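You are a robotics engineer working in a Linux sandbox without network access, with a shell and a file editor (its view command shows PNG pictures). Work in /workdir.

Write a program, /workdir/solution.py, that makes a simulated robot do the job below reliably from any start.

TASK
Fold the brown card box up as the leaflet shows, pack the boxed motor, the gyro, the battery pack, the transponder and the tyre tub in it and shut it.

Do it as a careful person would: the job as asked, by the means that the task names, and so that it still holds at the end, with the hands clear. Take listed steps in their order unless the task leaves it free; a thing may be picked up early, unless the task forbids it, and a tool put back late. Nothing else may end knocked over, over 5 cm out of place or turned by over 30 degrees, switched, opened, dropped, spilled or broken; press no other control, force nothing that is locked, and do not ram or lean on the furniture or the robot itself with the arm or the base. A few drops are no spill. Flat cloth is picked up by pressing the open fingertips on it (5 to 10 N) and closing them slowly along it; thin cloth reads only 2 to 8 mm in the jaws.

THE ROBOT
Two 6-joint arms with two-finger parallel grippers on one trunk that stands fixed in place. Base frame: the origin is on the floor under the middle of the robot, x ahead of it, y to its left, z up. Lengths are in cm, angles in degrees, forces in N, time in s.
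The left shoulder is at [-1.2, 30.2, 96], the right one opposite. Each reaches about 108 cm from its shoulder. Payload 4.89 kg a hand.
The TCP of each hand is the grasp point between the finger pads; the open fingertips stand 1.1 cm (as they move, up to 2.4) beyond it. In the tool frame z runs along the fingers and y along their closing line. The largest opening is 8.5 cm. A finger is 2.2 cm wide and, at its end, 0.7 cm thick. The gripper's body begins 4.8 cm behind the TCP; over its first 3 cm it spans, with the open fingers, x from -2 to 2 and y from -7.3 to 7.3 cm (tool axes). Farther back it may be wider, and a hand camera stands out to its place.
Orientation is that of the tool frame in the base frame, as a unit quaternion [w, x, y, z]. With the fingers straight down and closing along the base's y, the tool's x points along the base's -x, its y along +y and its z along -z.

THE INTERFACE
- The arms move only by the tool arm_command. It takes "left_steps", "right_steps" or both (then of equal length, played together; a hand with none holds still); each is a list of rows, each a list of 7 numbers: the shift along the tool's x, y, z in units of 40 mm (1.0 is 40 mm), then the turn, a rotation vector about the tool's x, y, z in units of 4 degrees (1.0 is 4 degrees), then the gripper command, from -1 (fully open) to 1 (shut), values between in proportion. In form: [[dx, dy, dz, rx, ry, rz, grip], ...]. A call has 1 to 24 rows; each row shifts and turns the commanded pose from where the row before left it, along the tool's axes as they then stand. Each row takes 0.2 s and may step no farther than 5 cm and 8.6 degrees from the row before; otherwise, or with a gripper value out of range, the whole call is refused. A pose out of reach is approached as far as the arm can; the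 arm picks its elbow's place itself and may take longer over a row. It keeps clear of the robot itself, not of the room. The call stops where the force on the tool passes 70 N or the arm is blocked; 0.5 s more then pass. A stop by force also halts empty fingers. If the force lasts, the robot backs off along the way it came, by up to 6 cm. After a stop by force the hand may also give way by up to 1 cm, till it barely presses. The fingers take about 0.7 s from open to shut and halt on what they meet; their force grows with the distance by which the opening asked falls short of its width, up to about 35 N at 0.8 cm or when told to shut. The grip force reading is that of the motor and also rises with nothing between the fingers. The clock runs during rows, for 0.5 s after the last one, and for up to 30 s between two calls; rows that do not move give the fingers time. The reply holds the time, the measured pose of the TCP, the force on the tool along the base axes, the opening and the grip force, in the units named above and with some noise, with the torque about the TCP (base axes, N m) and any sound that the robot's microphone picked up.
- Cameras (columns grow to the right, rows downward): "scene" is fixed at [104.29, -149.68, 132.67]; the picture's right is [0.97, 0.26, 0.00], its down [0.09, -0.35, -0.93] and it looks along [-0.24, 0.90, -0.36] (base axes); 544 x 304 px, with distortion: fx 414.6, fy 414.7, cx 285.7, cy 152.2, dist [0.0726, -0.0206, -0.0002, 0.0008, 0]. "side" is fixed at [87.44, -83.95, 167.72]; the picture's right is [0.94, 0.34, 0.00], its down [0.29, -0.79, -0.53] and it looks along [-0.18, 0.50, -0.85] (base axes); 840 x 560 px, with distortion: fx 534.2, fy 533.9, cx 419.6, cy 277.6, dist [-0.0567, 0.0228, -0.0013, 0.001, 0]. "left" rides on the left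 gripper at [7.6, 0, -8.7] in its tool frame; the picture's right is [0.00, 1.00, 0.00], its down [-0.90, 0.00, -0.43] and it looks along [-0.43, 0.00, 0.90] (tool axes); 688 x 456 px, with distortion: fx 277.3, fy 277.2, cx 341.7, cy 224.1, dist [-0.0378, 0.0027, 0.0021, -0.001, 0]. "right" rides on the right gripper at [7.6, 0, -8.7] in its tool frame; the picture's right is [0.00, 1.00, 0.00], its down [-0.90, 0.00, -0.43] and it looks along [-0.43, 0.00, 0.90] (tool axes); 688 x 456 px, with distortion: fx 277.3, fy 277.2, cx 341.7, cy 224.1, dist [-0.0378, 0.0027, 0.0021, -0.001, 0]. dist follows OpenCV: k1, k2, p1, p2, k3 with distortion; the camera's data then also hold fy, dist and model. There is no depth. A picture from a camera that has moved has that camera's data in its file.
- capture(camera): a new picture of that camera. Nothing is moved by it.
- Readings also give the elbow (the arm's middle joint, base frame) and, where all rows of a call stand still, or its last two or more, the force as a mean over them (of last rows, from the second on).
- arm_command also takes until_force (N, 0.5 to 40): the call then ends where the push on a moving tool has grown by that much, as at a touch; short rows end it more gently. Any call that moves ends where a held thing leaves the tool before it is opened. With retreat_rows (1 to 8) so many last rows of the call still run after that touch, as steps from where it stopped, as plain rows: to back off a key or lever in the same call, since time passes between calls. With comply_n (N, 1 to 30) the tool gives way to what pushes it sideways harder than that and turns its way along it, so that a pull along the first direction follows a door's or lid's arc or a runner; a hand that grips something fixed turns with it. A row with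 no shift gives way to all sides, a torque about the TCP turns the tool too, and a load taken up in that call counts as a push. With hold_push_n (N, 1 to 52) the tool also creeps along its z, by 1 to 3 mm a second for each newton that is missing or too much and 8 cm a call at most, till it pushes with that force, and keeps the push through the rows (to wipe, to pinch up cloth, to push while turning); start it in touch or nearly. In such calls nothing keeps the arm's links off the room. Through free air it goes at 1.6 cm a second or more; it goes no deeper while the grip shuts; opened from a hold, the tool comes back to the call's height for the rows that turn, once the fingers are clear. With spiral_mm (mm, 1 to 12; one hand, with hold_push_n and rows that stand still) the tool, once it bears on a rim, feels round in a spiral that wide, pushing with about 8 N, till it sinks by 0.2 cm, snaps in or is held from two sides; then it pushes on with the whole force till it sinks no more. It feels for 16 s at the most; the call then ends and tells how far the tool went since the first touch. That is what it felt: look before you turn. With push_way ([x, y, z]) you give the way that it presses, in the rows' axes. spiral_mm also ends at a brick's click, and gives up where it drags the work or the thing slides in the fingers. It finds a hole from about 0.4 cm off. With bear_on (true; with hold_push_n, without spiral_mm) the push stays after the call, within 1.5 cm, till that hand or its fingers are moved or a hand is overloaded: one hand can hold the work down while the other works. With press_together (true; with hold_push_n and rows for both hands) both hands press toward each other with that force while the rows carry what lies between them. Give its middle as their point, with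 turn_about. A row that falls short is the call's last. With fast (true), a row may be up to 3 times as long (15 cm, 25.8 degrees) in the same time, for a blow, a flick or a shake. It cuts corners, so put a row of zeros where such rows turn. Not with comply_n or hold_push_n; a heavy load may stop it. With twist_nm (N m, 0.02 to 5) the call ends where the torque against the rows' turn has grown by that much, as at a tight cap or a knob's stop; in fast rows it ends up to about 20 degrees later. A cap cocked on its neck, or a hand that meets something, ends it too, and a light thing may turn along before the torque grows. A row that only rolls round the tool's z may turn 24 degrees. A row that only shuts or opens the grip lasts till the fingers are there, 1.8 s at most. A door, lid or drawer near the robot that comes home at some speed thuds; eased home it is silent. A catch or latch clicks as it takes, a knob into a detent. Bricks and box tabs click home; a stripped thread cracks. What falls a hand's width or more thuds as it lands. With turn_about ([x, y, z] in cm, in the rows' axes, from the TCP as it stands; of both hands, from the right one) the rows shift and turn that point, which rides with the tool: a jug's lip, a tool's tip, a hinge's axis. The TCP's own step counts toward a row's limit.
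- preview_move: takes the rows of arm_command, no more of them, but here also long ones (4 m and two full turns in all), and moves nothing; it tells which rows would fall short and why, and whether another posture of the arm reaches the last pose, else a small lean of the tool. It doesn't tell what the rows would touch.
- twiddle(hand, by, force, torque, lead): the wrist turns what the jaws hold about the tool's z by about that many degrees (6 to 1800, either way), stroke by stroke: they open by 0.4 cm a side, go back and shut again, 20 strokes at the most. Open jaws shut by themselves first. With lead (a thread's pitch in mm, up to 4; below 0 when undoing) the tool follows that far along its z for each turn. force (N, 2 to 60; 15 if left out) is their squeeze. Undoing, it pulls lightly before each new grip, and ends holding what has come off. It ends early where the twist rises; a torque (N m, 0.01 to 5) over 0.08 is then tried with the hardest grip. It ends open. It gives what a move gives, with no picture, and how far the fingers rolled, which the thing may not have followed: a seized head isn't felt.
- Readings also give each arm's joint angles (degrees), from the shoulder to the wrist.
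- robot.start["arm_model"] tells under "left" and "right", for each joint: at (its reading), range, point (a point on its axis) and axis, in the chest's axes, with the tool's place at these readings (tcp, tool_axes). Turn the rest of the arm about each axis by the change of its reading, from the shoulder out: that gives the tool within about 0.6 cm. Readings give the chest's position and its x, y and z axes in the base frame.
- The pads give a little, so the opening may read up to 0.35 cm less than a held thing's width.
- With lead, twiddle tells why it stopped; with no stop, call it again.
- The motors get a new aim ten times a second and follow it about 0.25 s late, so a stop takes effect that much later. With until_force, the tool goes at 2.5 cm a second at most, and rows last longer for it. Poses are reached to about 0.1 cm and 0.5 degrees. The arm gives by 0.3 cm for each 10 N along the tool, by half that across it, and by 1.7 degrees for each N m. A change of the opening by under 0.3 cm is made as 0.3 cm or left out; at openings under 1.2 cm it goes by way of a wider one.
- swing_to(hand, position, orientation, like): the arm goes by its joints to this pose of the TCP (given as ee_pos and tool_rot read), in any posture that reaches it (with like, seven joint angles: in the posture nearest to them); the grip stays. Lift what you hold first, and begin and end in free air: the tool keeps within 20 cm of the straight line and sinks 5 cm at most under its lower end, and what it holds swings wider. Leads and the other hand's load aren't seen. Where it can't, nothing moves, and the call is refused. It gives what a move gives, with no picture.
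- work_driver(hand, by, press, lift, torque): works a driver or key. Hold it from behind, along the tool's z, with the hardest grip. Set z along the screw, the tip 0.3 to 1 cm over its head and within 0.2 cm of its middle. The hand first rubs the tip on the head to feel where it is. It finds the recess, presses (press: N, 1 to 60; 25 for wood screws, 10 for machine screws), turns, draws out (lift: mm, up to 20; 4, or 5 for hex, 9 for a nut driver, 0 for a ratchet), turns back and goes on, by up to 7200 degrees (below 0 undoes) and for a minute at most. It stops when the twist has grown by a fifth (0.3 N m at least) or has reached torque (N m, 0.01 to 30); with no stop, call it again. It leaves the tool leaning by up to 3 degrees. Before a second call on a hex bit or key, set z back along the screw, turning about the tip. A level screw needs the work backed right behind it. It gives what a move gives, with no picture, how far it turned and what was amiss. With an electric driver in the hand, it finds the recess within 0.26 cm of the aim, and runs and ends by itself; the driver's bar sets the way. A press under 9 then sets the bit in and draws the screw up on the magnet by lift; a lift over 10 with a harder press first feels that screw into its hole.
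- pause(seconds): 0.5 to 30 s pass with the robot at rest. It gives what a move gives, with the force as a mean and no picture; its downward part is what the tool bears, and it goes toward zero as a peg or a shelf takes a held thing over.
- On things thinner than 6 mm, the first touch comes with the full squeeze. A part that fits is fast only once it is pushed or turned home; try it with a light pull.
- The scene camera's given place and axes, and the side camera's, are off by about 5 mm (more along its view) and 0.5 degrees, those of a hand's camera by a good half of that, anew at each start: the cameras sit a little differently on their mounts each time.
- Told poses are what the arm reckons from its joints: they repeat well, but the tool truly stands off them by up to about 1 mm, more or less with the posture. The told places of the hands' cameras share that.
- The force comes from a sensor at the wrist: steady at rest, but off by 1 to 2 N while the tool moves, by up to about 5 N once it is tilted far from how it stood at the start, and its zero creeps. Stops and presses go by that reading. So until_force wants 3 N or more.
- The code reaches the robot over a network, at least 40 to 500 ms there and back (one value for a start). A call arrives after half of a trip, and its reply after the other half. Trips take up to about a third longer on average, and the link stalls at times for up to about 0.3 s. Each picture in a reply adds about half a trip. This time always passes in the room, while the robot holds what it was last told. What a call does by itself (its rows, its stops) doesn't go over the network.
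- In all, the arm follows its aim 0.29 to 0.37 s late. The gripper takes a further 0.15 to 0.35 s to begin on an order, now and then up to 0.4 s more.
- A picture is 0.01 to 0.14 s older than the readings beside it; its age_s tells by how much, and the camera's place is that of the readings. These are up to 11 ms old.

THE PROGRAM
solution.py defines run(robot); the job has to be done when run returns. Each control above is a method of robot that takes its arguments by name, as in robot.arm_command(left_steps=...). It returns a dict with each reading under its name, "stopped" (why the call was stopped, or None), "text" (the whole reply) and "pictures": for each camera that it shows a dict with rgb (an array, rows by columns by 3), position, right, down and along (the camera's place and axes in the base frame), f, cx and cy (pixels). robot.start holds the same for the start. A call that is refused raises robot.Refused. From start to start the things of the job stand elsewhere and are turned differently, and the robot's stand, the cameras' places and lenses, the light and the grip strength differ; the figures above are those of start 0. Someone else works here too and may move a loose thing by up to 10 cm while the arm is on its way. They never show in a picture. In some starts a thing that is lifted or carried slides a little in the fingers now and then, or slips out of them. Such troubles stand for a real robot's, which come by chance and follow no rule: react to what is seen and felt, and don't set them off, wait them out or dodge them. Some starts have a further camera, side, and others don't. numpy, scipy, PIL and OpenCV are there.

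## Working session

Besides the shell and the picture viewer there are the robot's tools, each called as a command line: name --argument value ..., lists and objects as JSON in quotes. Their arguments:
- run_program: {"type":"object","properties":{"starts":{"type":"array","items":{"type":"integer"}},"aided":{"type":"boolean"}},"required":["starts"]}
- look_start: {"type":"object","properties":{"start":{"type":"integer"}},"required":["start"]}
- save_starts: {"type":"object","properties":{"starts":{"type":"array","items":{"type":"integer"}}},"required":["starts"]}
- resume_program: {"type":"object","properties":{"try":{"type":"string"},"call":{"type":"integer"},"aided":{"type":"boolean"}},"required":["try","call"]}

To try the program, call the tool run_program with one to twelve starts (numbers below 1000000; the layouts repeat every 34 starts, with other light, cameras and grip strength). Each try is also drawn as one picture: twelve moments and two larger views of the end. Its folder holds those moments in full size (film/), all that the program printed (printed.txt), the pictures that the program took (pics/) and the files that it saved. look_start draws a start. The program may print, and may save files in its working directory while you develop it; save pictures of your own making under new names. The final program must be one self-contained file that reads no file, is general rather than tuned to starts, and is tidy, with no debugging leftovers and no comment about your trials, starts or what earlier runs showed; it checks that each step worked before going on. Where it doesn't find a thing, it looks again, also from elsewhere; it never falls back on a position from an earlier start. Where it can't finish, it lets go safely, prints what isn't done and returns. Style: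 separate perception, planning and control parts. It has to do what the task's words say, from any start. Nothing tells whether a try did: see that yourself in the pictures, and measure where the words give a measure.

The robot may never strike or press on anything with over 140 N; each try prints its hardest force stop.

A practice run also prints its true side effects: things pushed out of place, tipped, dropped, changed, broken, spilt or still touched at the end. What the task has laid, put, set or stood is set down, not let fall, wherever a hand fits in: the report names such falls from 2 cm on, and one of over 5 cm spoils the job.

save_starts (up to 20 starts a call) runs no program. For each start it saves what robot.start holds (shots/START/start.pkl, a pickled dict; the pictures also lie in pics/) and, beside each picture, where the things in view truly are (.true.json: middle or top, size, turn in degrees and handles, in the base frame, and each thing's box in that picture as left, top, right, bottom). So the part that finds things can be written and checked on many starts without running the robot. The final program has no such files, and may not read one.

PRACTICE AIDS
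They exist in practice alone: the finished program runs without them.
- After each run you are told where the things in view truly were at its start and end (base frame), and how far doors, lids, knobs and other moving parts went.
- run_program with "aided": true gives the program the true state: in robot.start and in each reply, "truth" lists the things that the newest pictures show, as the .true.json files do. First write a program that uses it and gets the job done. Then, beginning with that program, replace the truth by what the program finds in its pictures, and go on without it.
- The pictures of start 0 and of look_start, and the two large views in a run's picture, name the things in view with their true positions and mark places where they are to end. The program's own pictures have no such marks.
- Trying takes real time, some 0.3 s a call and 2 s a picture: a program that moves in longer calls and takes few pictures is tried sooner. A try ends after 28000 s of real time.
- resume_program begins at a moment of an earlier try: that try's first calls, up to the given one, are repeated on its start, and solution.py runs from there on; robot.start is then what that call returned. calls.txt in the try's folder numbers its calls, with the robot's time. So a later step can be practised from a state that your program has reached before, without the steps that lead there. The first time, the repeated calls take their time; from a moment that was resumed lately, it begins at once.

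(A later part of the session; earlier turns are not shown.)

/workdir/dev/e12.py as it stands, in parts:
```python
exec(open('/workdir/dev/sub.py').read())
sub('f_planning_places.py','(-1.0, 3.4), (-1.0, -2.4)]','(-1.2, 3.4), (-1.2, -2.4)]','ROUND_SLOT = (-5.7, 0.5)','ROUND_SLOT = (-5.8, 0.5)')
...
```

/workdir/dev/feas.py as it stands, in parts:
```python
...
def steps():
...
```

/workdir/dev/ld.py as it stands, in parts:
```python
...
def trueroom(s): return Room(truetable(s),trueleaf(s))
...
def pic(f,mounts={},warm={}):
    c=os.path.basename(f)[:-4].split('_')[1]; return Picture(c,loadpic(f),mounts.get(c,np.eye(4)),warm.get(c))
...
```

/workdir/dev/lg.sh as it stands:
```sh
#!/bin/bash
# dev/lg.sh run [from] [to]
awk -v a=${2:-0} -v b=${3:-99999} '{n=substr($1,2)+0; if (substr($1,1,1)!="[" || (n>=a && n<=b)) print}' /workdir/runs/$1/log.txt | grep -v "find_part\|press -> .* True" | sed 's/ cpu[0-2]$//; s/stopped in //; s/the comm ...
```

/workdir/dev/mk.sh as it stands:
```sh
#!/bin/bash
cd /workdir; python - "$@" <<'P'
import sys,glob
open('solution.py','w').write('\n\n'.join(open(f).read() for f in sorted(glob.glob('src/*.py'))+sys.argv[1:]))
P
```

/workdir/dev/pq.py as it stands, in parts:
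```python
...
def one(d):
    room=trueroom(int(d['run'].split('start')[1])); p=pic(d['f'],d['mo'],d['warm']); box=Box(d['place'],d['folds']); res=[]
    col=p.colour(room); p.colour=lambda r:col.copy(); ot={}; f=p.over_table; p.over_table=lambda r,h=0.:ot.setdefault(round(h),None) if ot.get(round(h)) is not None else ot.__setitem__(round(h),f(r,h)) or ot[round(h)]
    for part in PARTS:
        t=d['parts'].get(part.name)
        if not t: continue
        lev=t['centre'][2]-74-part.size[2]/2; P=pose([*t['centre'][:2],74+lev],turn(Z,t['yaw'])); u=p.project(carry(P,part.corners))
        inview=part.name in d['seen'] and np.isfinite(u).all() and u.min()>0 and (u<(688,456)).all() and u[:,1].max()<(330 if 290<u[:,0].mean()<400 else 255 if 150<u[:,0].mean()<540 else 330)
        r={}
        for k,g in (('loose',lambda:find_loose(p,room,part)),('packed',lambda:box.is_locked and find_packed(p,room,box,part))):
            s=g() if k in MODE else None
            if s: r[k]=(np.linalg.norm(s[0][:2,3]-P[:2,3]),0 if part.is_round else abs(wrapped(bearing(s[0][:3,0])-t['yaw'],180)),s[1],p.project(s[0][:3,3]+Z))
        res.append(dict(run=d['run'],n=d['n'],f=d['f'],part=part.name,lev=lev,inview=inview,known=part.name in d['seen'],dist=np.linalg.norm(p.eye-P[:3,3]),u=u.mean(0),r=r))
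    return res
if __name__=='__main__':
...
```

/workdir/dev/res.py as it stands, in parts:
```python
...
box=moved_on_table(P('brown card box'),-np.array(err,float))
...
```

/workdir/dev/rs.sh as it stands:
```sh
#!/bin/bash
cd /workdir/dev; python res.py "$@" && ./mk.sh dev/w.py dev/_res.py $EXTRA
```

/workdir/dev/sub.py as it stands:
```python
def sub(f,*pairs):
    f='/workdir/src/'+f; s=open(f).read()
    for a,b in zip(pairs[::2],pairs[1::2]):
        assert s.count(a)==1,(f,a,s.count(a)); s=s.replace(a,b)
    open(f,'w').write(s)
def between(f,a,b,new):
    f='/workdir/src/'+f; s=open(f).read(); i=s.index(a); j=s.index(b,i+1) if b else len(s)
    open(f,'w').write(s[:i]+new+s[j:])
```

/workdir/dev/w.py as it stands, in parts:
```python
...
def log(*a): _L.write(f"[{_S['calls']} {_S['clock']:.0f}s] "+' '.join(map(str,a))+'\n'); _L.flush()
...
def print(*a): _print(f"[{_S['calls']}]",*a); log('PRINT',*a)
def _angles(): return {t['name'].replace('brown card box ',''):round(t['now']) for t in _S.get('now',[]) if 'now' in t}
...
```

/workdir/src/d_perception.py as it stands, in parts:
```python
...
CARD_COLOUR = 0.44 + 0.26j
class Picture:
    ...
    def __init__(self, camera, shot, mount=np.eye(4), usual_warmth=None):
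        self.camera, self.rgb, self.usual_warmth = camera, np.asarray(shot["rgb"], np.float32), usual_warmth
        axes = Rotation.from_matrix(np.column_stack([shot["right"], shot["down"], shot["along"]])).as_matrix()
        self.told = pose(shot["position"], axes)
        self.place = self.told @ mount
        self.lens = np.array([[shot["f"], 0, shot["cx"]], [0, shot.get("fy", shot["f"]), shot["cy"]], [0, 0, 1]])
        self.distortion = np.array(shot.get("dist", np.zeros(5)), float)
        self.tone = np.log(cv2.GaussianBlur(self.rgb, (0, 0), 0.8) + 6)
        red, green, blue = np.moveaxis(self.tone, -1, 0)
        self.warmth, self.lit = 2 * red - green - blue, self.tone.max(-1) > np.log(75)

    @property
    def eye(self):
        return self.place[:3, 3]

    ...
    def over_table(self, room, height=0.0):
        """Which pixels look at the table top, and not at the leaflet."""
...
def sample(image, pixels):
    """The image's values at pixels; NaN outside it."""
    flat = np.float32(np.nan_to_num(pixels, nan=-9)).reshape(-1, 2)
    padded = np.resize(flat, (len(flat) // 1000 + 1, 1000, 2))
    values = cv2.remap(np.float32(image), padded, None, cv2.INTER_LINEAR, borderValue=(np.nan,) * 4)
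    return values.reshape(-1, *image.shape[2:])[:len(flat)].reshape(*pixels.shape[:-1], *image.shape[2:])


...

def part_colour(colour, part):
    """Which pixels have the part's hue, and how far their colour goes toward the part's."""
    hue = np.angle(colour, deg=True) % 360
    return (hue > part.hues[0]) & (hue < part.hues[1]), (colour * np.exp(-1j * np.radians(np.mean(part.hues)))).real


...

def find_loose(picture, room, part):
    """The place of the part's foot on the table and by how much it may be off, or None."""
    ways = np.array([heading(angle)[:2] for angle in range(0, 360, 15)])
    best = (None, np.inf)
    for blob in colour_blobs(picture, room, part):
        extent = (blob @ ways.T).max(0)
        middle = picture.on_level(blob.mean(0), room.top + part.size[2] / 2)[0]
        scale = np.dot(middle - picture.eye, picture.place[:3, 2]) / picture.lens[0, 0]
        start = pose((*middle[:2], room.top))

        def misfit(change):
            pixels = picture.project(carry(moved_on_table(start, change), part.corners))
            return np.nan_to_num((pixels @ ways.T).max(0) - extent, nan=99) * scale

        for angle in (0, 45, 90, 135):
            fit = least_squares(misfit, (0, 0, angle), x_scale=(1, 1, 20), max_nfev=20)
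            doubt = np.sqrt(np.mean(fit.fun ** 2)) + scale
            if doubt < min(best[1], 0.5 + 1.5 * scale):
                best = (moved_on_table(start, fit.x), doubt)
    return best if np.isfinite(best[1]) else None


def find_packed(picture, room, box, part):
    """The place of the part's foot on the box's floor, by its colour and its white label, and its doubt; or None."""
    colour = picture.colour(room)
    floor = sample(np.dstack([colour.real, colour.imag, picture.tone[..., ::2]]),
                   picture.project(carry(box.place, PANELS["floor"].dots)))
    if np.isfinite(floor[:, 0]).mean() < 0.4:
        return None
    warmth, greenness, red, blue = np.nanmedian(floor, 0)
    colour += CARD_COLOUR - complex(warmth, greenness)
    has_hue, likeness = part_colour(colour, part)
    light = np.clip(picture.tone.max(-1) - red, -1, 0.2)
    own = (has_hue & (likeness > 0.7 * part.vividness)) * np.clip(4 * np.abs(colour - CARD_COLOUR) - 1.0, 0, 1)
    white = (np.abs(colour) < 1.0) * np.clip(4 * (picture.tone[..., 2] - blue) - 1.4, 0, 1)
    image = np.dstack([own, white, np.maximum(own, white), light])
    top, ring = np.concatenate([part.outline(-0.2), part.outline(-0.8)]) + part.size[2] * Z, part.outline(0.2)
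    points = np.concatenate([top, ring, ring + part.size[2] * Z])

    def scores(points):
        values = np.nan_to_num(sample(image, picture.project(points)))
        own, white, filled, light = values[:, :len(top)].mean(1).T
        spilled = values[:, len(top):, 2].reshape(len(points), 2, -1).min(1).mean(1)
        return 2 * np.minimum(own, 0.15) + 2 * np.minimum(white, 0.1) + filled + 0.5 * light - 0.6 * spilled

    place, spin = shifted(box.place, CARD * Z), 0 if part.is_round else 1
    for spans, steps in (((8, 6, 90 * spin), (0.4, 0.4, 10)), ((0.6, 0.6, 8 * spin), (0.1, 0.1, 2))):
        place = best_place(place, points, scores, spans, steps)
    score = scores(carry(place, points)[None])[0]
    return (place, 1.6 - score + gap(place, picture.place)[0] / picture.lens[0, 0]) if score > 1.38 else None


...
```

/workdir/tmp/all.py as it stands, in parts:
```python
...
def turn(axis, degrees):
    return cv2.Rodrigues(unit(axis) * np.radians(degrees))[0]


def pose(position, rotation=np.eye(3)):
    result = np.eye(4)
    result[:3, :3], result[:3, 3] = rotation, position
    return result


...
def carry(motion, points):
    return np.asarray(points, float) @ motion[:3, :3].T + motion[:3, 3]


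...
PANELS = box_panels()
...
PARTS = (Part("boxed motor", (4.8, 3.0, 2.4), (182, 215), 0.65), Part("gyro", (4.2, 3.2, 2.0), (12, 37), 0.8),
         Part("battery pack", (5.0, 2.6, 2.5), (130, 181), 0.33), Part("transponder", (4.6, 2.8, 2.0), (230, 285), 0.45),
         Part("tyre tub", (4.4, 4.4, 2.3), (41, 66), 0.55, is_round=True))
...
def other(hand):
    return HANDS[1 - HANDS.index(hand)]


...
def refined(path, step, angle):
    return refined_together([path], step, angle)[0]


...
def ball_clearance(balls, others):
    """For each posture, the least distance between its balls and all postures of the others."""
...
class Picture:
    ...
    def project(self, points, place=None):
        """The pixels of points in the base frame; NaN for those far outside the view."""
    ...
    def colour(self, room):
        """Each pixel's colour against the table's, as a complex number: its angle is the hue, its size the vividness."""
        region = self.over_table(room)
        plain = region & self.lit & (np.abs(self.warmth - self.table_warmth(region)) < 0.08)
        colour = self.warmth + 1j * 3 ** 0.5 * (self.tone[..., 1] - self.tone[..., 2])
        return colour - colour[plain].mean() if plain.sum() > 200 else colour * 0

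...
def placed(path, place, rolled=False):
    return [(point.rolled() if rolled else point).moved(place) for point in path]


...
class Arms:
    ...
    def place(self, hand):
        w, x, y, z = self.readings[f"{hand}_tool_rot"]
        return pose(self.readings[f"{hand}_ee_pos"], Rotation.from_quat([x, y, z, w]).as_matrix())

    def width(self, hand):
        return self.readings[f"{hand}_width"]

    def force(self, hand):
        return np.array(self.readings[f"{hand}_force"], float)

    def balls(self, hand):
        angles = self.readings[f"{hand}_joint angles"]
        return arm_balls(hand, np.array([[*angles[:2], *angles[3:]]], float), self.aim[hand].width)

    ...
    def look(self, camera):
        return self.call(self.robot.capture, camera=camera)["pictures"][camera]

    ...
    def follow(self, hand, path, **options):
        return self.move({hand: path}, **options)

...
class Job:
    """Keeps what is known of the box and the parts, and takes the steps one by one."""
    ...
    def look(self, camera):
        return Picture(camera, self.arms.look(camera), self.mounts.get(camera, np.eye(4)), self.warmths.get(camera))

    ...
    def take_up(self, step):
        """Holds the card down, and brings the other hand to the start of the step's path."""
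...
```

View /workdir/tmp/m.png

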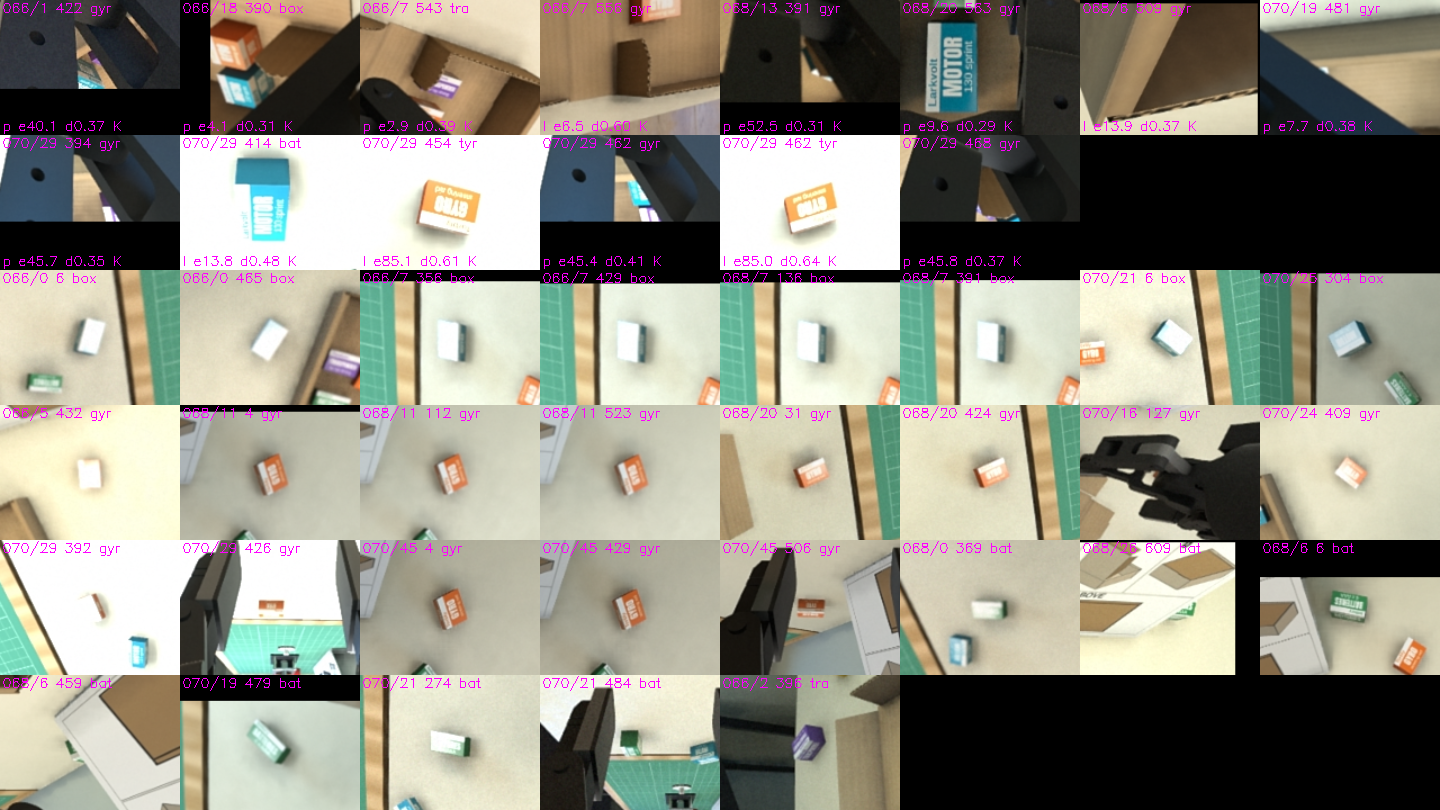

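```bash
cd /workdir/dev; cat > hs.py <<'E'
from tl import *
from multiprocessing import Pool
D=pickle.load(open('/workdir/tmp/pq.pkl','rb'))
def one(d):
    room=trueroom(int(d['run'].split('start')[1])); p=pic(d['f'],d['mo'],d['warm']); col=None; out=[]
    for part in PARTS:
        t=d['parts'].get(part.name)
        if not t or part.name not in d['seen']: continue
        lev=t['centre'][2]-74-part.size[2]/2; P=pose([*t['centre'][:2],74+lev],turn(Z,t['yaw'])); u=p.project(carry(P,part.corners))
        if abs(lev)>.15 or not(np.isfinite(u).all() and u.min()>0 and (u<(688,255)).all()): continue
        col=p.colour(room) if col is None else col
        m=cv2.fillConvexPoly(np.zeros((456,688),np.uint8),cv2.convexHull(np.int32(u)),1)>0
        c=col[m]; v=(np.abs(c)>.3)&(p.tone.max(-1)[m]>np.log(45)); clip=p.tone.max(-1)[m]>np.log(250); hue=np.angle(c,deg=True)%360
        if v.sum()<20: continue
        v&=np.abs(c)>=np.percentile(np.abs(c[v]),40)
        f=lambda s:np.median(hue[s]) if s.sum()>8 else np.nan
        out.append((part.name,f(v&~clip),f(v&clip),(v&clip).sum()/v.sum(),np.percentile(np.abs(c),75),f(v),d['run'],d['n']))
    return out
R=sum(Pool(2).map(one,D,8),[]); pickle.dump(R,open('/workdir/tmp/hs.pkl','wb'))
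for p in PARTS:
    A=np.array([r[1:6] for r in R if r[0]==p.name]); q=(0,1,5,50,95,99,100)
    print(p.name,p.hues,len(A),'\n unclipped',np.nanpercentile(A[:,0],q),'\n clipped',np.nanpercentile(A[:,1],q),np.isfinite(A[:,1]).sum(),'\n all',np.nanpercentile(A[:,4],q),'\n viv',np.percentile(A[:,3],q),p.vividness)
E
time python hs.py; grep -n "CARD_COLOUR" ../src/*.py | head -2
```

```text
boxed motor (182, 215) 196 
 unclipped [184.85 187.09 189.88 195.85 201.95 213.51 214.16] 
 clipped [183.59 183.88 184.79 200.12 224.95 228.14 228.17] 50 
 all [183.86 186.06 189.86 195.87 202.65 219.43 226.56] 
 viv [0.16 0.2  0.34 1.24 2.07 2.29 2.41] 0.65
gyro (12, 37) 248 
 unclipped [15.42 17.31 20.57 25.22 29.35 32.4  40.98] 
 clipped [ 12.9   13.33  16.63  27.29  40.74  49.94 231.23] 107 
 all [ 14.05  17.11  20.59  25.52  29.99  40.09 231.23] 
 viv [0.13 0.27 0.49 1.24 2.1  2.27 2.38] 0.8
battery pack (130, 181) 246 
 unclipped [ 30.21  32.12 142.44 158.56 167.15 173.34 198.16] 
 clipped [181.96 182.88 186.55 207.42 230.05 230.45 230.55] 5 
 all [ 30.21  32.12 142.5  158.68 167.15 174.24 229.79] 
 viv [0.21 0.22 0.33 0.59 0.91 1.17 1.23] 0.33
transponder (230, 285) 213 
 unclipped [243.93 246.6  250.46 255.79 259.46 262.42 263.3 ] 
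 clipped [248.39 248.46 248.73 254.69 261.33 261.69 261.78] 4 
 all [243.93 246.6  250.46 255.83 259.46 262.42 263.16] 
 viv [0.42 0.47 0.61 0.83 1.2  1.28 1.3 ] 0.45
tyre tub (41, 66) 285 
 unclipped [44.58 45.72 46.98 50.38 54.06 54.56 55.02] 
 clipped [ 47.03  47.44  48.83  52.52 222.55 234.45 237.88] 24 
 all [44.58 46.14 46.98 50.46 54.07 54.8  59.7 ] 
 viv [0.34 0.4  0.49 0.77 2.22 2.54 2.64] 0.55
../src/d_perception.py:6:CARD_COLOUR = 0.44 + 0.26j
../src/d_perception.py:432:    colour += CARD_COLOUR - complex(warmth, greenness)
real	0m29.110s
user	0m54.069s
sys	0m3.055s
```

```bash
cd /workdir/dev; python - <<'P'
exec(open('/workdir/dev/sub.py').read())
between('d_perception.py','def part_colour(','def find_loose(','''def has_hue(colour, part, leeway=0.0):
    hue = np.angle(colour, deg=True) % 360
    return (hue > part.hues[0] - leeway) & (hue < part.hues[1] + leeway)


def part_colour(picture, colour, part):
    """How far each pixel's colour goes toward the part's, and whether it has its hue; burnt-out hues are less sure."""
    return (colour * np.exp(-1j * np.radians(np.mean(part.hues)))).real, has_hue(colour, part, 15 * picture.burnt)


def colour_blobs(picture, room, part):
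    """The pixels of each patch of the part's colour that stands by itself over the table."""
    def disc(radius):
        return cv2.getStructuringElement(cv2.MORPH_ELLIPSE, (3 + 2 * int(radius * pixels_per_cm),) * 2)

    colour, bright = picture.colour(room), picture.tone.max(-1) > np.log(45)
    likeness, region = part_colour(picture, colour, part)
    region &= picture.over_table(room, part.size[2] / 2) & bright
    telling = bright & ~picture.burnt & (np.abs(colour) > 0.6 * part.vividness)
    pixels_per_cm = picture.lens[0, 0] / (picture.eye[2] - room.top - part.size[2])
    for share, joint in ((1.0, 0.3), (0.6, 0.3), (0.6, 0.6), (0.35, 0.5)):
        mask = region & (likeness > share * part.vividness)
        _, labels, stats, _ = cv2.connectedComponentsWithStats(cv2.dilate(np.uint8(mask), disc(joint)))
        areas = stats[:, cv2.CC_STAT_AREA] / pixels_per_cm ** 2
        for label in np.flatnonzero((areas > 2) & (areas < 90)):
            patch = labels == label
            own, around = patch & mask, (cv2.dilate(np.uint8(patch), disc(1.1 - joint)) > 0) & ~patch
            plain = picture.lit & (likeness < 0.45 * np.median(likeness[own]))
            is_other = (patch & telling).sum() > 0.1 * own.sum() and not has_hue(colour[patch & telling].mean(), part)
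            if plain[around].mean() > 0.75 and not is_other:
                yield np.argwhere(own)[:, ::-1]


''')
sub('d_perception.py','''        self.warmth, self.lit = 2 * red - green - blue, self.tone.max(-1) > np.log(75)
''','''        self.warmth = 2 * red - green - blue
        self.lit, self.burnt = self.tone.max(-1) > np.log(75), self.tone.max(-1) > np.log(250)
''','''    floor = sample(np.dstack([colour.real, colour.imag, picture.tone[..., ::2]]),
                   picture.project(carry(box.place, PANELS["floor"].dots)))
    if np.isfinite(floor[:, 0]).mean() < 0.4:
        return None
    warmth, greenness, red, blue = np.nanmedian(floor, 0)
''','''    floor = sample(np.dstack([colour.real, colour.imag, picture.tone[..., ::2]]),
                   picture.project(carry(box.place, PANELS["floor"].dots)))
    is_card = (floor[:, 2] > np.log(70)) & (np.abs(floor[:, :2] @ (1, 1j) - CARD_COLOUR) < 0.45)
    if is_card.mean() < 0.3:
        return None
    warmth, greenness, red, blue = np.median(floor[is_card], 0)
''','''    has_hue, likeness = part_colour(colour, part)
''','''    likeness, right_hue = part_colour(picture, colour, part)
''','own = (has_hue & (','own = (right_hue & (')
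P
time python pq.py loose,packed; python pqr.py false;  cp ../tmp/m.png ../tmp/m1.png; python pqr.py "table near" > /dev/null; python - <<'P'
import cv2,numpy as np
cv2.imwrite('/workdir/tmp/m.png',np.vstack([cv2.imread('/workdir/tmp/m1.png'),cv2.imread('/workdir/tmp/m.png')]))
P
```

```text
Still running in the background as job /tmp/bash_jobs.1000/fafb7cde9bfa (pid 12090).
```

```bash
cd /workdir; for x in "070_start24 468" "070_start27 477" "070_start45 625" "068_start0 468"; do set -- $x; echo "== $1"; W=260 dev/lg.sh $1 $(($2-12)) $2 | grep -v check_place; done; grep -h "TXT" runs/070_*/log.txt | grep -v heard | cut -c1-330
```

```text
== 070_start24
[456 1294s] fold_state -> {back: 12} n1 truth {lid flap: 49, lid: -1, right lid wing: 97, left lid wing: 96, right back ear: 95, back wall: 12, right side: 90, left back ear: 92, wall top: 85}
[456 1294s] fold_state -> {back: 12} n1 truth {lid flap: 49, lid: -1, right lid wing: 97, left lid wing: 96, right back ear: 95, back wall: 12, right side: 90, left back ear: 92, wall top: 85}
[456 1294s] check_fold -> boxerr [-0.09  0.06] 0.3
[456 1294s] take_up ======== shut the box
[466 1316s] take_up -> left rolled False hold [ 0.   -8.53  7.71] lean 25
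[467 1318s] STOP row 6 (right hand): the force on the tool passed its limit at 70 N (the readings are from after the stop); {left: ([-0., -0.,  2.])}
[468 1320s] PRINT Mishap: row 6 (right hand): the force on the tool passed its limit at 70 N (the readings are from after the stop); the commanded pose is now the measured one.
== 070_start27
[465 1252s] fold_state -> {back: 12} n1 truth {wall top: 84, inner wall: 95, front wall: 90, left front ear: 90, right front ear: 90, left side: 90, right side: 90, left back ear: 93, right back ear: 93}
[465 1252s] fold_state -> {back: 14} n1 truth {wall top: 84, inner wall: 95, front wall: 90, left front ear: 90, right front ear: 90, left side: 90, right side: 90, left back ear: 93, right back ear: 93}
[465 1252s] check_fold -> boxerr [ 0.11 -0.1 ] 0.3
[465 1252s] take_up ======== shut the box
[475 1272s] take_up -> left rolled False hold [ 0.   -8.53  7.71] lean 25
[476 1273s] STOP row 6 (right hand): the force on the tool passed its limit at 70 N (the readings are from after the stop); {left: ([ 0., -2., -0.])}
[477 1275s] PRINT Mishap: row 6 (right hand): the force on the tool passed its limit at 70 N (the readings are from after the stop); the commanded pose is now the measured one.
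== 070_start45
[621 1778s] take_up -> right rolled False hold [ 0.   -8.53  7.71] lean 25
[625 1792s] STOP row 3 (left hand): the force on the tool passed its limit at 70 N (the readings are from after the stop); {left: ([ 5., -2.,  1.])}
[625 1792s] PRINT Mishap: row 3 (left hand): the force on the tool passed its limit at 70 N (the readings are from after the stop); the commanded pose is now the measured one.
== 068_start0
[456 1202s] fold_state -> {back: 10} n1 truth {wall top: 87, front wall: 89, inner wall: 92, left front ear: 90, right front ear: 90, left side: 90, right side: 90, left back ear: 93, right back ear: 93}
[456 1202s] fold_state -> {back: 12} n1 truth {wall top: 87, front wall: 89, inner wall: 92, left front ear: 90, right front ear: 90, left side: 90, right side: 90, left back ear: 93, right back ear: 93}
[456 1202s] check_fold -> boxerr [0.24 0.06] -0.1
[456 1202s] take_up ======== shut the box
[466 1220s] take_up -> left rolled False hold [ 0.   -8.53  7.71] lean 25
[467 1222s] STOP row 6 (right hand): the force on the tool passed its limit at 70 N (the readings are from after the stop); {left: ([-1.,  2., -1.])}
[468 1223s] PRINT Mishap: row 6 (right hand): the force on the tool passed its limit at 70 N (the readings are from after the stop); the commanded pose is now the measured one.
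[319 859s] TXT right hand out of reach, approached as far as the arm can: row 6 (row 6: the arm would meet the other arm; short by 1.8 cm and 4.0 degrees) [59.8, 51.3, 0.0, 59.1, 121.3, 126.2, -64.5] [6.0, -0.1, 0.0, 99.6, 95.5, 94.5, -24.5]
[352 940s] TXT right hand out of reach, approached as far as the arm can: row 6 (row 6: the arm would meet the other arm; short by 2.0 cm and 4.0 degrees) [59.6, 51.3, 0.0, 59.2, 121.5, 126.1, -64.9] [6.1, 0.1, 0.0, 99.3, 95.4, 94.5, -24.8]
[522 1508s] TXT left hand out of reach, approached as far as the arm can: row 15 (row 15: the arm would meet the robot's body; short by 1.6 cm and 4.0 degrees) [49.9, -15.5, 0.0, 132.6, 50.7, 131.0, 30.1] [11.7, 27.4, 0.0, 72.9, 92.5, 98.4, -47.7]
```

```bash
cd /workdir; sed -n 66,219p src/c_arm.py
```

```text
def refined(path, step, angle):
    return refined_together([path], step, angle)[0]


def arm_plane(hand, swivel):
    """The way that the arm points, and the way from it to the robot's middle."""
    angle = MIRROR[hand] * swivel
    zero = np.zeros_like(angle)
    return (np.stack([cos(angle), sin(angle), zero], -1),
            MIRROR[hand] * np.stack([-sin(angle), cos(angle), zero], -1))


def arm_chain(hand, joints):
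    """Points and directions along the arm, and the TCP's poses, for rows of six joint angles."""
    out, inward = arm_plane(hand, joints[:, 0])

    def pointing(angle):
        return out * sin(angle)[:, None] + Z * cos(angle)[:, None]

    pitch = joints[:, 1] + joints[:, 2] - joints[:, 3] + 90
    link = pointing(pitch)
    elbow = SHOULDER[hand] + UPPER_ARM * pointing(joints[:, 1])
    wrist = elbow + FOREARM * pointing(joints[:, 1] + joints[:, 2])
    along = pointing(pitch + 90) * sin(joints[:, 4:5]) + inward * cos(joints[:, 4:5])
    roll = MIRROR[hand] * joints[:, 5:6]
    x_axis = -link * cos(roll) - np.cross(along, link) * sin(roll)
    places = np.tile(np.eye(4), (len(joints), 1, 1))
    places[:, :3, :3] = np.stack([x_axis, np.cross(along, x_axis), along], -1)
    places[:, :3, 3] = wrist + WRIST_SHIFT * inward + WRIST_LINK * link + TOOL_LENGTH * along
    return elbow, wrist, inward, link, places


def joints_for(hand, places, slack=0.0):
    """Joint angles for poses of the TCP; rows of NaN where the arm cannot work in comfort, or with slack 1, at all."""
    places = np.asarray(places)
    along = places[:, :3, 2]
    centre = places[:, :3, 3] - TOOL_LENGTH * along - SHOULDER[hand]
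    with np.errstate(invalid="ignore"):
        aside = np.arcsin(WRIST_SHIFT / np.hypot(centre[:, 0], centre[:, 1]))
        swivel = np.degrees(MIRROR[hand] * np.arctan2(centre[:, 1], centre[:, 0]) - aside)
        out, inward = arm_plane(hand, swivel)
        pitch = np.degrees(np.arctan2((along * out).sum(1), along[:, 2])) - 90
        link = out * sin(pitch)[:, None] + Z * cos(pitch)[:, None]
        wrist = centre - WRIST_LINK * link
        ahead, above = (wrist * out).sum(1), wrist[:, 2]
        straightness = (ahead ** 2 + above ** 2 - UPPER_ARM ** 2 - FOREARM ** 2) / (2 * UPPER_ARM * FOREARM)
        elbow = np.degrees(np.arccos(np.where(straightness < 1.04, np.minimum(straightness, 1), np.nan)))
        lift = np.degrees(np.arctan2(ahead, above)
                          - np.arctan2(FOREARM * sin(elbow), UPPER_ARM + FOREARM * cos(elbow)))
        x_axis = places[:, :3, 0]
        roll = np.arctan2(-(x_axis * np.cross(along, link)).sum(1), -(x_axis * link).sum(1))
        joints = np.stack([swivel, lift, elbow, (lift + elbow - pitch + 166.5) % 360 - 76.5,
                           np.degrees(np.arccos((along * inward).sum(1))),
                           MIRROR[hand] * np.degrees(roll)], -1)
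        spare = np.minimum(joints - JOINT_LOW, JOINT_HIGH - joints) + slack * JOINT_SLACK
        fine = (spare > 0).all(1) & (ahead > 20 - 2 * slack)
    joints[~fine] = np.nan
    return joints


def gripper_balls(widths):
    """Balls in the tool frame that cover the gripper and its camera; the fingers come first."""
    half, tip = widths / 2, tip_length(widths)
    knuckle, crank = (half + 1.7, tip - 5.2), (5.6 + 0.24 * half, -6.4 - 0.56 * half)
    paired = [(half + 0.5, tip - 1.0, 1.15), (half + 0.9, tip - 3.0, 1.4), (*knuckle, 1.7), (*crank, 1.3),
              ((knuckle[0] + crank[0]) / 2, (knuckle[1] + crank[1]) / 2, 1.5), (2.0, -7.2, 2.4)]
    balls = [(0, side * y, z, radius) for y, z, radius in paired for side in (1, -1)]
    balls += [(0, 0, z, 4.1) for z in (-11.5, -15.0, -19.5, -24.2, -28.0)]
    balls += [(-4.4, 0, -10.3, 2.6), (5.2, 0, -11.3, 1.4), (8.3, 0, -10.0, 2.3)]
    centres = np.stack([np.stack(np.broadcast_arrays(widths, *ball[:3])[1:], -1) for ball in balls], 1)
    return centres, np.array([ball[3] for ball in balls])


def arm_balls(hand, joints, widths):
    """Centres (postures x balls x 3) and radii of balls that cover the whole arm."""
    elbow, wrist, inward, link, places = arm_chain(hand, joints)
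    local, radii = gripper_balls(np.broadcast_to(np.asarray(widths, float), len(joints)))
    gripper = np.einsum("nij,nkj->nki", places[:, :3, :3], local) + places[:, None, :3, 3]
    shoulder = np.broadcast_to(SHOULDER[hand], elbow.shape)
    links = [(wrist + WRIST_SHIFT * inward + at * link, 4.2) for at in (-2.5, 2.0, 6.0)]
    links += [(wrist + at * inward, 4.3) for at in (-2.5, 3.0, 8.0)]
    links += [(wrist + share * (elbow - wrist), 4.6) for share in np.arange(0.14, 0.9, 0.14)]
    links += [(elbow + at * inward, 6.4) for at in (0.0, 6.0, 12.5, 18.7)]
    links += [(elbow + share * (shoulder - elbow) + SHOULDER_SHIFT * inward, 6.2) for share in (0.2, 0.4, 0.6, 0.8, 1.0)]
    links += [(shoulder, 8.0), (shoulder - 10 * Z, 8.0)]
    return (np.concatenate([gripper, np.stack([centre for centre, _ in links], 1)], 1),
            np.concatenate([radii, [radius for _, radius in links]]))


def block(place, low, high):
    """A cuboid given by two corners in the axes of place: its middle's pose and its half sizes."""
    low, high = np.asarray(low, float), np.asarray(high, float)
    return place @ pose((low + high) / 2), np.abs(high - low) / 2


def block_clearance(balls, blocks):
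    """For each posture, the least distance between its balls and the blocks."""
    centres, radii = balls
    least = np.full(len(centres), np.inf)
    for place, half in blocks:
        outside = np.maximum(np.abs((centres - place[:3, 3]) @ place[:3, :3]) - half, 0)
        least = np.minimum(least, (np.sqrt((outside ** 2).sum(-1)) - radii).min(1))
    return least


def ball_clearance(balls, others):
    """For each posture, the least distance between its balls and all postures of the others."""
    centres, radii = balls
    far, far_radii = others[0].reshape(-1, 3), np.tile(others[1], len(others[0]))
    least = []
    for part in np.array_split(centres, 1 + centres.size * len(far) // 6_000_000):
        squares = (part ** 2).sum(-1)[..., None] + (far ** 2).sum(-1) - 2 * part @ far.T
        least.append(((np.sqrt(np.maximum(squares, 0)) - far_radii).min(2) - radii).min(1))
    return np.concatenate(least)


@dataclass
class Room:
    """The table's frame has its origin at a front corner, x along the front edge and y toward the wall."""
    table: np.ndarray
    leaflet: np.ndarray

    LENGTH, DEPTH, WALL = 100.0, 50.0, 50.2
    LEAFLET_SIZE, LEAFLET_LEAN = (42.0, 30.4), 18.0

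    @property
    def top(self):
        return self.table[2, 3]

    def inside(self, points):
        """How far points lie inside the rim of the table top."""
        x, y, _ = np.moveaxis(carry(np.linalg.inv(self.table), points), -1, 0)
        return np.minimum(np.minimum(x, self.LENGTH - x), np.minimum(y, self.DEPTH - y))

    def fixtures(self):
        width, height = self.LEAFLET_SIZE
        sheet = self.leaflet @ pose(np.zeros(3), turn(X, -self.LEAFLET_LEAN))
        return [block(self.table, (-150, self.WALL, -100), (250, self.WALL + 50, 200)),
                block(sheet, (-width / 2, 0, 0), (width / 2, 15, height))]

    def slab(self):
        return block(self.table, (0, 0, -4), (self.LENGTH, self.DEPTH, 0))

    def clearance(self, balls):
        """The least distance of each posture from the wall, the leaflet, the table and the chest."""
        centres, radii = balls
        above_table = 3 * ((centres[:, FINGER_BALLS:, 2] - radii[FINGER_BALLS:]).min(1) - self.top)
        chest = [block(np.eye(4), (-11, -57, 60), (20, 57, 79.8))]
        return np.minimum.reduce([above_table, block_clearance(balls, self.fixtures()),
                                  block_clearance((centres[:, :-2], radii[:-2]), chest)])
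```

```bash
cd /workdir; sed -n '464,469p' runs/070_start24/calls.txt | cut -c1-400; cat > dev/e15.py <<'E'
def _f(s):
    step=s.steps[0]; team=s.take_up(step); place=s.box.place; h=team.hand; o=other(h)
    path=refined([s.arms.aim[h],*placed(step.stroke[2:],place,team.rolled)],step.pace,3)
    log('start',s.arms.force(h),s.arms.force(o))
    for i,p in enumerate(path[1:14]):
        try: s.arms.follow(h,[p],step=step.pace+.01,angle=3.1)
        except Trouble as e: log('T',e); break
        s.look('scene'); log(i,s.arms.force(h),s.arms.force(o),_angles().get('back wall'),'gap',ball_clearance(s.arms.balls(h),s.arms.balls(o)),s.arms.place(o)[:3,3],s.arms.width(h),s.arms.width(o))
    raise SystemExit
Job.fold=_f
E
EXTRA=dev/e15.py dev/rs.sh 070_start24 456 12 "(0,0,0)"; cat /tmp/bash_jobs.1000/fafb7cde9bfa/stdout
```

```text
464 1312.4 s capture
465 1314.9 s arm_command
466 1316.4 s arm_command
467 1318.3 s arm_command
468 1319.8 s arm_command
469 1322.7 s arm_command
```

resume_program --try "070_start24" --call 456 --aided true

```text
start 24: the simulator could not run this start; take another
```

```bash
cd /workdir; W=200 dev/lg.sh 074_start24; cat /tmp/bash_jobs.1000/fafb7cde9bfa/stdout
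```

```text
[456 0s] plan_place -> 1 steps (50.9,14.1,95) cpu4
[456 0s] take_up ======== shut the box
```

```bash
sleep 100; free -m; ps aux --sort=-rss | head -5 | cut -c1-150; cat /tmp/bash_jobs.1000/fafb7cde9bfa/std*; ls /workdir/runs/074_start24
```

```text
               total        used        free      shared  buff/cache   available
Mem:            3984        2897        1082          13         232        1086
Swap:              0           0           0
USER       PID %CPU %MEM    VSZ   RSS TTY      STAT START   TIME COMMAND
root         1  0.3  0.3  67404 14680 ?        S<Ll Dec27   2:30 /process_api --firecracker-init --addr 0.0.0.0:2024 --max-ws-buffer-size 32768 --bloc
log.txt
parent
pics
printed.txt
solution.py
```

```bash
kill -- -$(cat /tmp/bash_jobs.1000/fafb7cde9bfa/pid); cd /workdir/dev; sed -i 's/^    return res$/    import gc; del p,f; gc.collect(); return res/' pq.py; sleep 2; (time python pq.py loose,packed 070_start29) 2>&1 | grep real; python pqr.py
```

```text
real	0m25.725s
table near: boxe 5/5 e0.33 a5; gyro 6/7 e0.25 a4; batt 7/7 e0.48 a8; tran 4/4 e0.23 a5; tyre 3/3 e0.22 a0; 
table far: boxe 3/3 e0.35 a5; gyro 3/5 e0.38 a4; batt 3/3 e0.46 a7; tran 2/2 e0.29 a6; tyre 4/4 e0.12 a0; 
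in box near: boxe 3/3 e0.19 a4; gyro 0/0 e0.00 a0; batt 2/3 e0.14 a4; tran 5/8 e0.25 a4; tyre 1/1 e0.04 a0; 
in box far: boxe 2/2 e0.28 a0; gyro 0/0 e0.00 a0; batt 2/2 e0.14 a2; tran 6/6 e0.24 a2; tyre 0/0 e0.00 a0; 
false Counter({('battery pack', 'loose'): 1, ('battery pack', 'loose', 'packed'): 1})
```

resume_program --try "070_start24" --call 456 --aided true

```text
start 24: the program ran to its end; ended at 1351 s after 39 calls; force stops 0; side effects: none; picture: runs/075_start24/film.png
truly, at the start (base frame, cm): brown card box middle [76.5, -27.8, 74.1], turned 54.0 degrees; boxed motor middle [107.6, -32.2, 75.2], turned -26.0 degrees; brown card box inside top [76.4, -27.7, 74.3], turned 54.0 degrees; gyro middle [108.7, -48.5, 75.0], turned 81.0 degrees; battery pack middle [83.2, -55.4, 75.2], turned 150.0 degrees; transponder middle [49.7, 7.2, 75.0], turned -114.0 degrees; tyre tub middle [62.9, 3.4, 75.1], turned -85.0 degrees; brown card box left back ear middle [61.3, -31.8, 74.1], turned to 0.0 degrees (shut 90.0, open 0.0); brown card box left lid wing middle [54.0, -25.2, 74.1], turned to 0.0 degrees (shut 90.0, open 0.0); brown card box left side middle [69.3, -37.7, 74.1], turned to 0.0 degrees (shut 90.0, open 0.0); brown card box right lid wing middle [67.1, -7.2, 74.1], turned to 0.0 degrees (shut 90.0, open 0.0); brown card box left front ear middle [77.4, -43.6, 74.1], turned to -0.0 degrees (shut 90.0, open 0.0); brown card box lid flap middle [53.5, -11.1, 74.1], turned to 0.0 degrees (shut 90.0, open 0.0); brown card box back wall middle [68.4, -21.9, 74.1], turned to -0.0 degrees (shut 90.0, open 0.0); brown card box lid middle [60.8, -16.4, 74.1], turned to 0.0 degrees (shut 90.0, open 0.0); brown card box right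 back ear middle [75.7, -12.1, 74.1], turned to 0.0 degrees (shut 90.0, open 0.0)
truly, at the end (base frame, cm): brown card box middle [70.8, -29.6, 74.1], turned 50.0 degrees; boxed motor middle [75.0, -27.7, 75.5], turned -41.0 degrees; brown card box inside top [70.6, -29.4, 74.3], turned 50.0 degrees; gyro middle [71.9, -32.1, 75.3], turned 140.0 degrees; battery pack middle [70.7, -24.1, 75.5], turned 139.0 degrees; transponder middle [67.4, -28.1, 75.3], turned -41.0 degrees; tyre tub middle [66.3, -33.7, 75.4], turned -92.0 degrees; brown card box wall top middle [76.2, -34.1, 79.3], turned to 85.8 degrees (shut 90.0, open 0.0); brown card box lid flap middle [50.0, -12.0, 78.5], turned to 54.1 degrees (shut 90.0, open 0.0); brown card box inner wall middle [75.9, -33.9, 76.8], turned to 93.4 degrees (shut 90.0, open 0.0); brown card box front wall middle [76.4, -34.4, 76.7], turned to 89.5 degrees (shut 90.0, open 0.0); brown card box left front ear middle [71.8, -39.3, 76.7], turned to 89.6 degrees (shut 90.0, open 0.0); brown card box lid middle [56.0, -17.1, 75.8], turned to -1.9 degrees (shut 90.0, open 0.0); brown card box left lid wing middle [50.2, -23.9, 77.7], turned to 96.1 degrees (shut 90.0, open 0.0); brown card box right lid wing middle [61.8, -10.2, 77.7], turned to 96.7 degrees (shut 90.0, open 0.0); brown card box right side middle [77.0, -22.2, 76.7], turned to 90.1 degrees (shut 90.0, open 0.0)
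truly, parts that move: brown card box left back ear turns from 90 (shut) to 0 (open) degrees: 0 at the start, 0 to 92.1 on the way, 92.1 at the end; brown card box left lid wing turns from 90 (shut) to 0 (open) degrees: 0 at the start, 0 to 96.2 on the way, 96.1 at the end; brown card box left side turns from 90 (shut) to 0 (open) degrees: 0 at the start, 0 to 90.2 on the way, 90.2 at the end; brown card box right lid wing turns from 90 (shut) to 0 (open) degrees: 0 at the start, 0 to 96.7 on the way, 96.7 at the end; brown card box left front ear turns from 90 (shut) to 0 (open) degrees: -0 at the start, -0 to 90.3 on the way, 89.6 at the end; brown card box lid flap turns from 90 (shut) to 0 (open) degrees: 0 at the start, 0 to 57.2 on the way, 54.1 at the end; brown card box back wall turns from 90 (shut) to 0 (open) degrees: -0 at the start, -0 to 12.1 on the way, 12.1 at the end; brown card box lid turns from 90 (shut) to 0 (open) degrees: 0 at the start, -1.9 to 6.7 on the way, -1.9 at the end
```

```bash
cd /workdir; W=200 dev/lg.sh 075_start24
```

```text
[456 0s] plan_place -> 1 steps (50.9,14.1,95) cpu5
[456 0s] take_up ======== shut the box
[458 1305s] check_place -> right boxerr [-0.  0.] 0.0
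[464 1317s] check_place -> left boxerr [-0.  0.] 0.0
[466 1321s] take_up -> left rolled False hold [ 0.   -8.53  7.71] lean 25
[466 1321s] start [ 0.7 -0.7  2.2] [-1.  -1.9 19.5]
[468 1322s] 0 [-0.1 -0.4  1.8] [-1.4 -1.7 18.9] None gap [24.] [ 77.32 -34.99  81.46] 0.0 0.0
[470 1324s] 1 [-0.5  0.1  2. ] [-1.2 -1.9 19.1] None gap [24.15] [ 77.32 -34.99  81.46] 0.0 0.0
[472 1325s] 2 [-4.8  4.5  2.5] [-0.2 -2.1 18.7] None gap [24.3] [ 77.33 -34.99  81.46] 0.0 0.0
[474 1326s] 3 [-1.1 -0.5  1.5] [-1.1 -1.7 19.6] None gap [24.59] [ 77.35 -35.01  81.5 ] 0.0 0.0
[476 1329s] 4 [-0.2 -0.6  0.8] [-0.6 -1.6 19.4] None gap [24.09] [ 77.36 -35.01  81.5 ] 0.21 0.0
[478 1331s] 5 [-0.3 -0.1  0.2] [-0.8 -1.6 19.5] None gap [23.56] [ 77.36 -35.    81.5 ] 0.36 0.0
[480 1333s] 6 [-0.2 -0.6  1. ] [-0.6 -1.6 19.5] None gap [23.13] [ 77.36 -35.    81.5 ] 0.57 0.0
[482 1335s] 7 [ 0.  -0.4  0.9] [-0.8 -2.  19.6] None gap [22.63] [ 77.36 -35.    81.49] 1.11 0.0
[484 1337s] 8 [-0.6  0.1  0.3] [-0.4 -2.  19.3] None gap [22.37] [ 77.36 -35.    81.49] 1.65 0.0
[486 1339s] 9 [-0.3 -0.8  0.6] [-0.6 -1.8 19.3] None gap [21.83] [ 77.36 -35.    81.49] 2.19 0.0
[488 1342s] 10 [ 0.1 -0.7  0.7] [-0.2 -1.3 19.5] None gap [21.5] [ 77.36 -35.01  81.48] 2.73 0.0
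[490 1344s] 11 [-0.2 -0.4  0.5] [-0.7 -1.6 19.5] None gap [21.25] [ 77.35 -35.    81.48] 3.27 0.0
[492 1346s] 12 [ 0.9  0.  -0.2] [-0.3 -2.  18.8] None gap [20.97] [ 77.36 -35.01  81.48] 3.75 0.0
```

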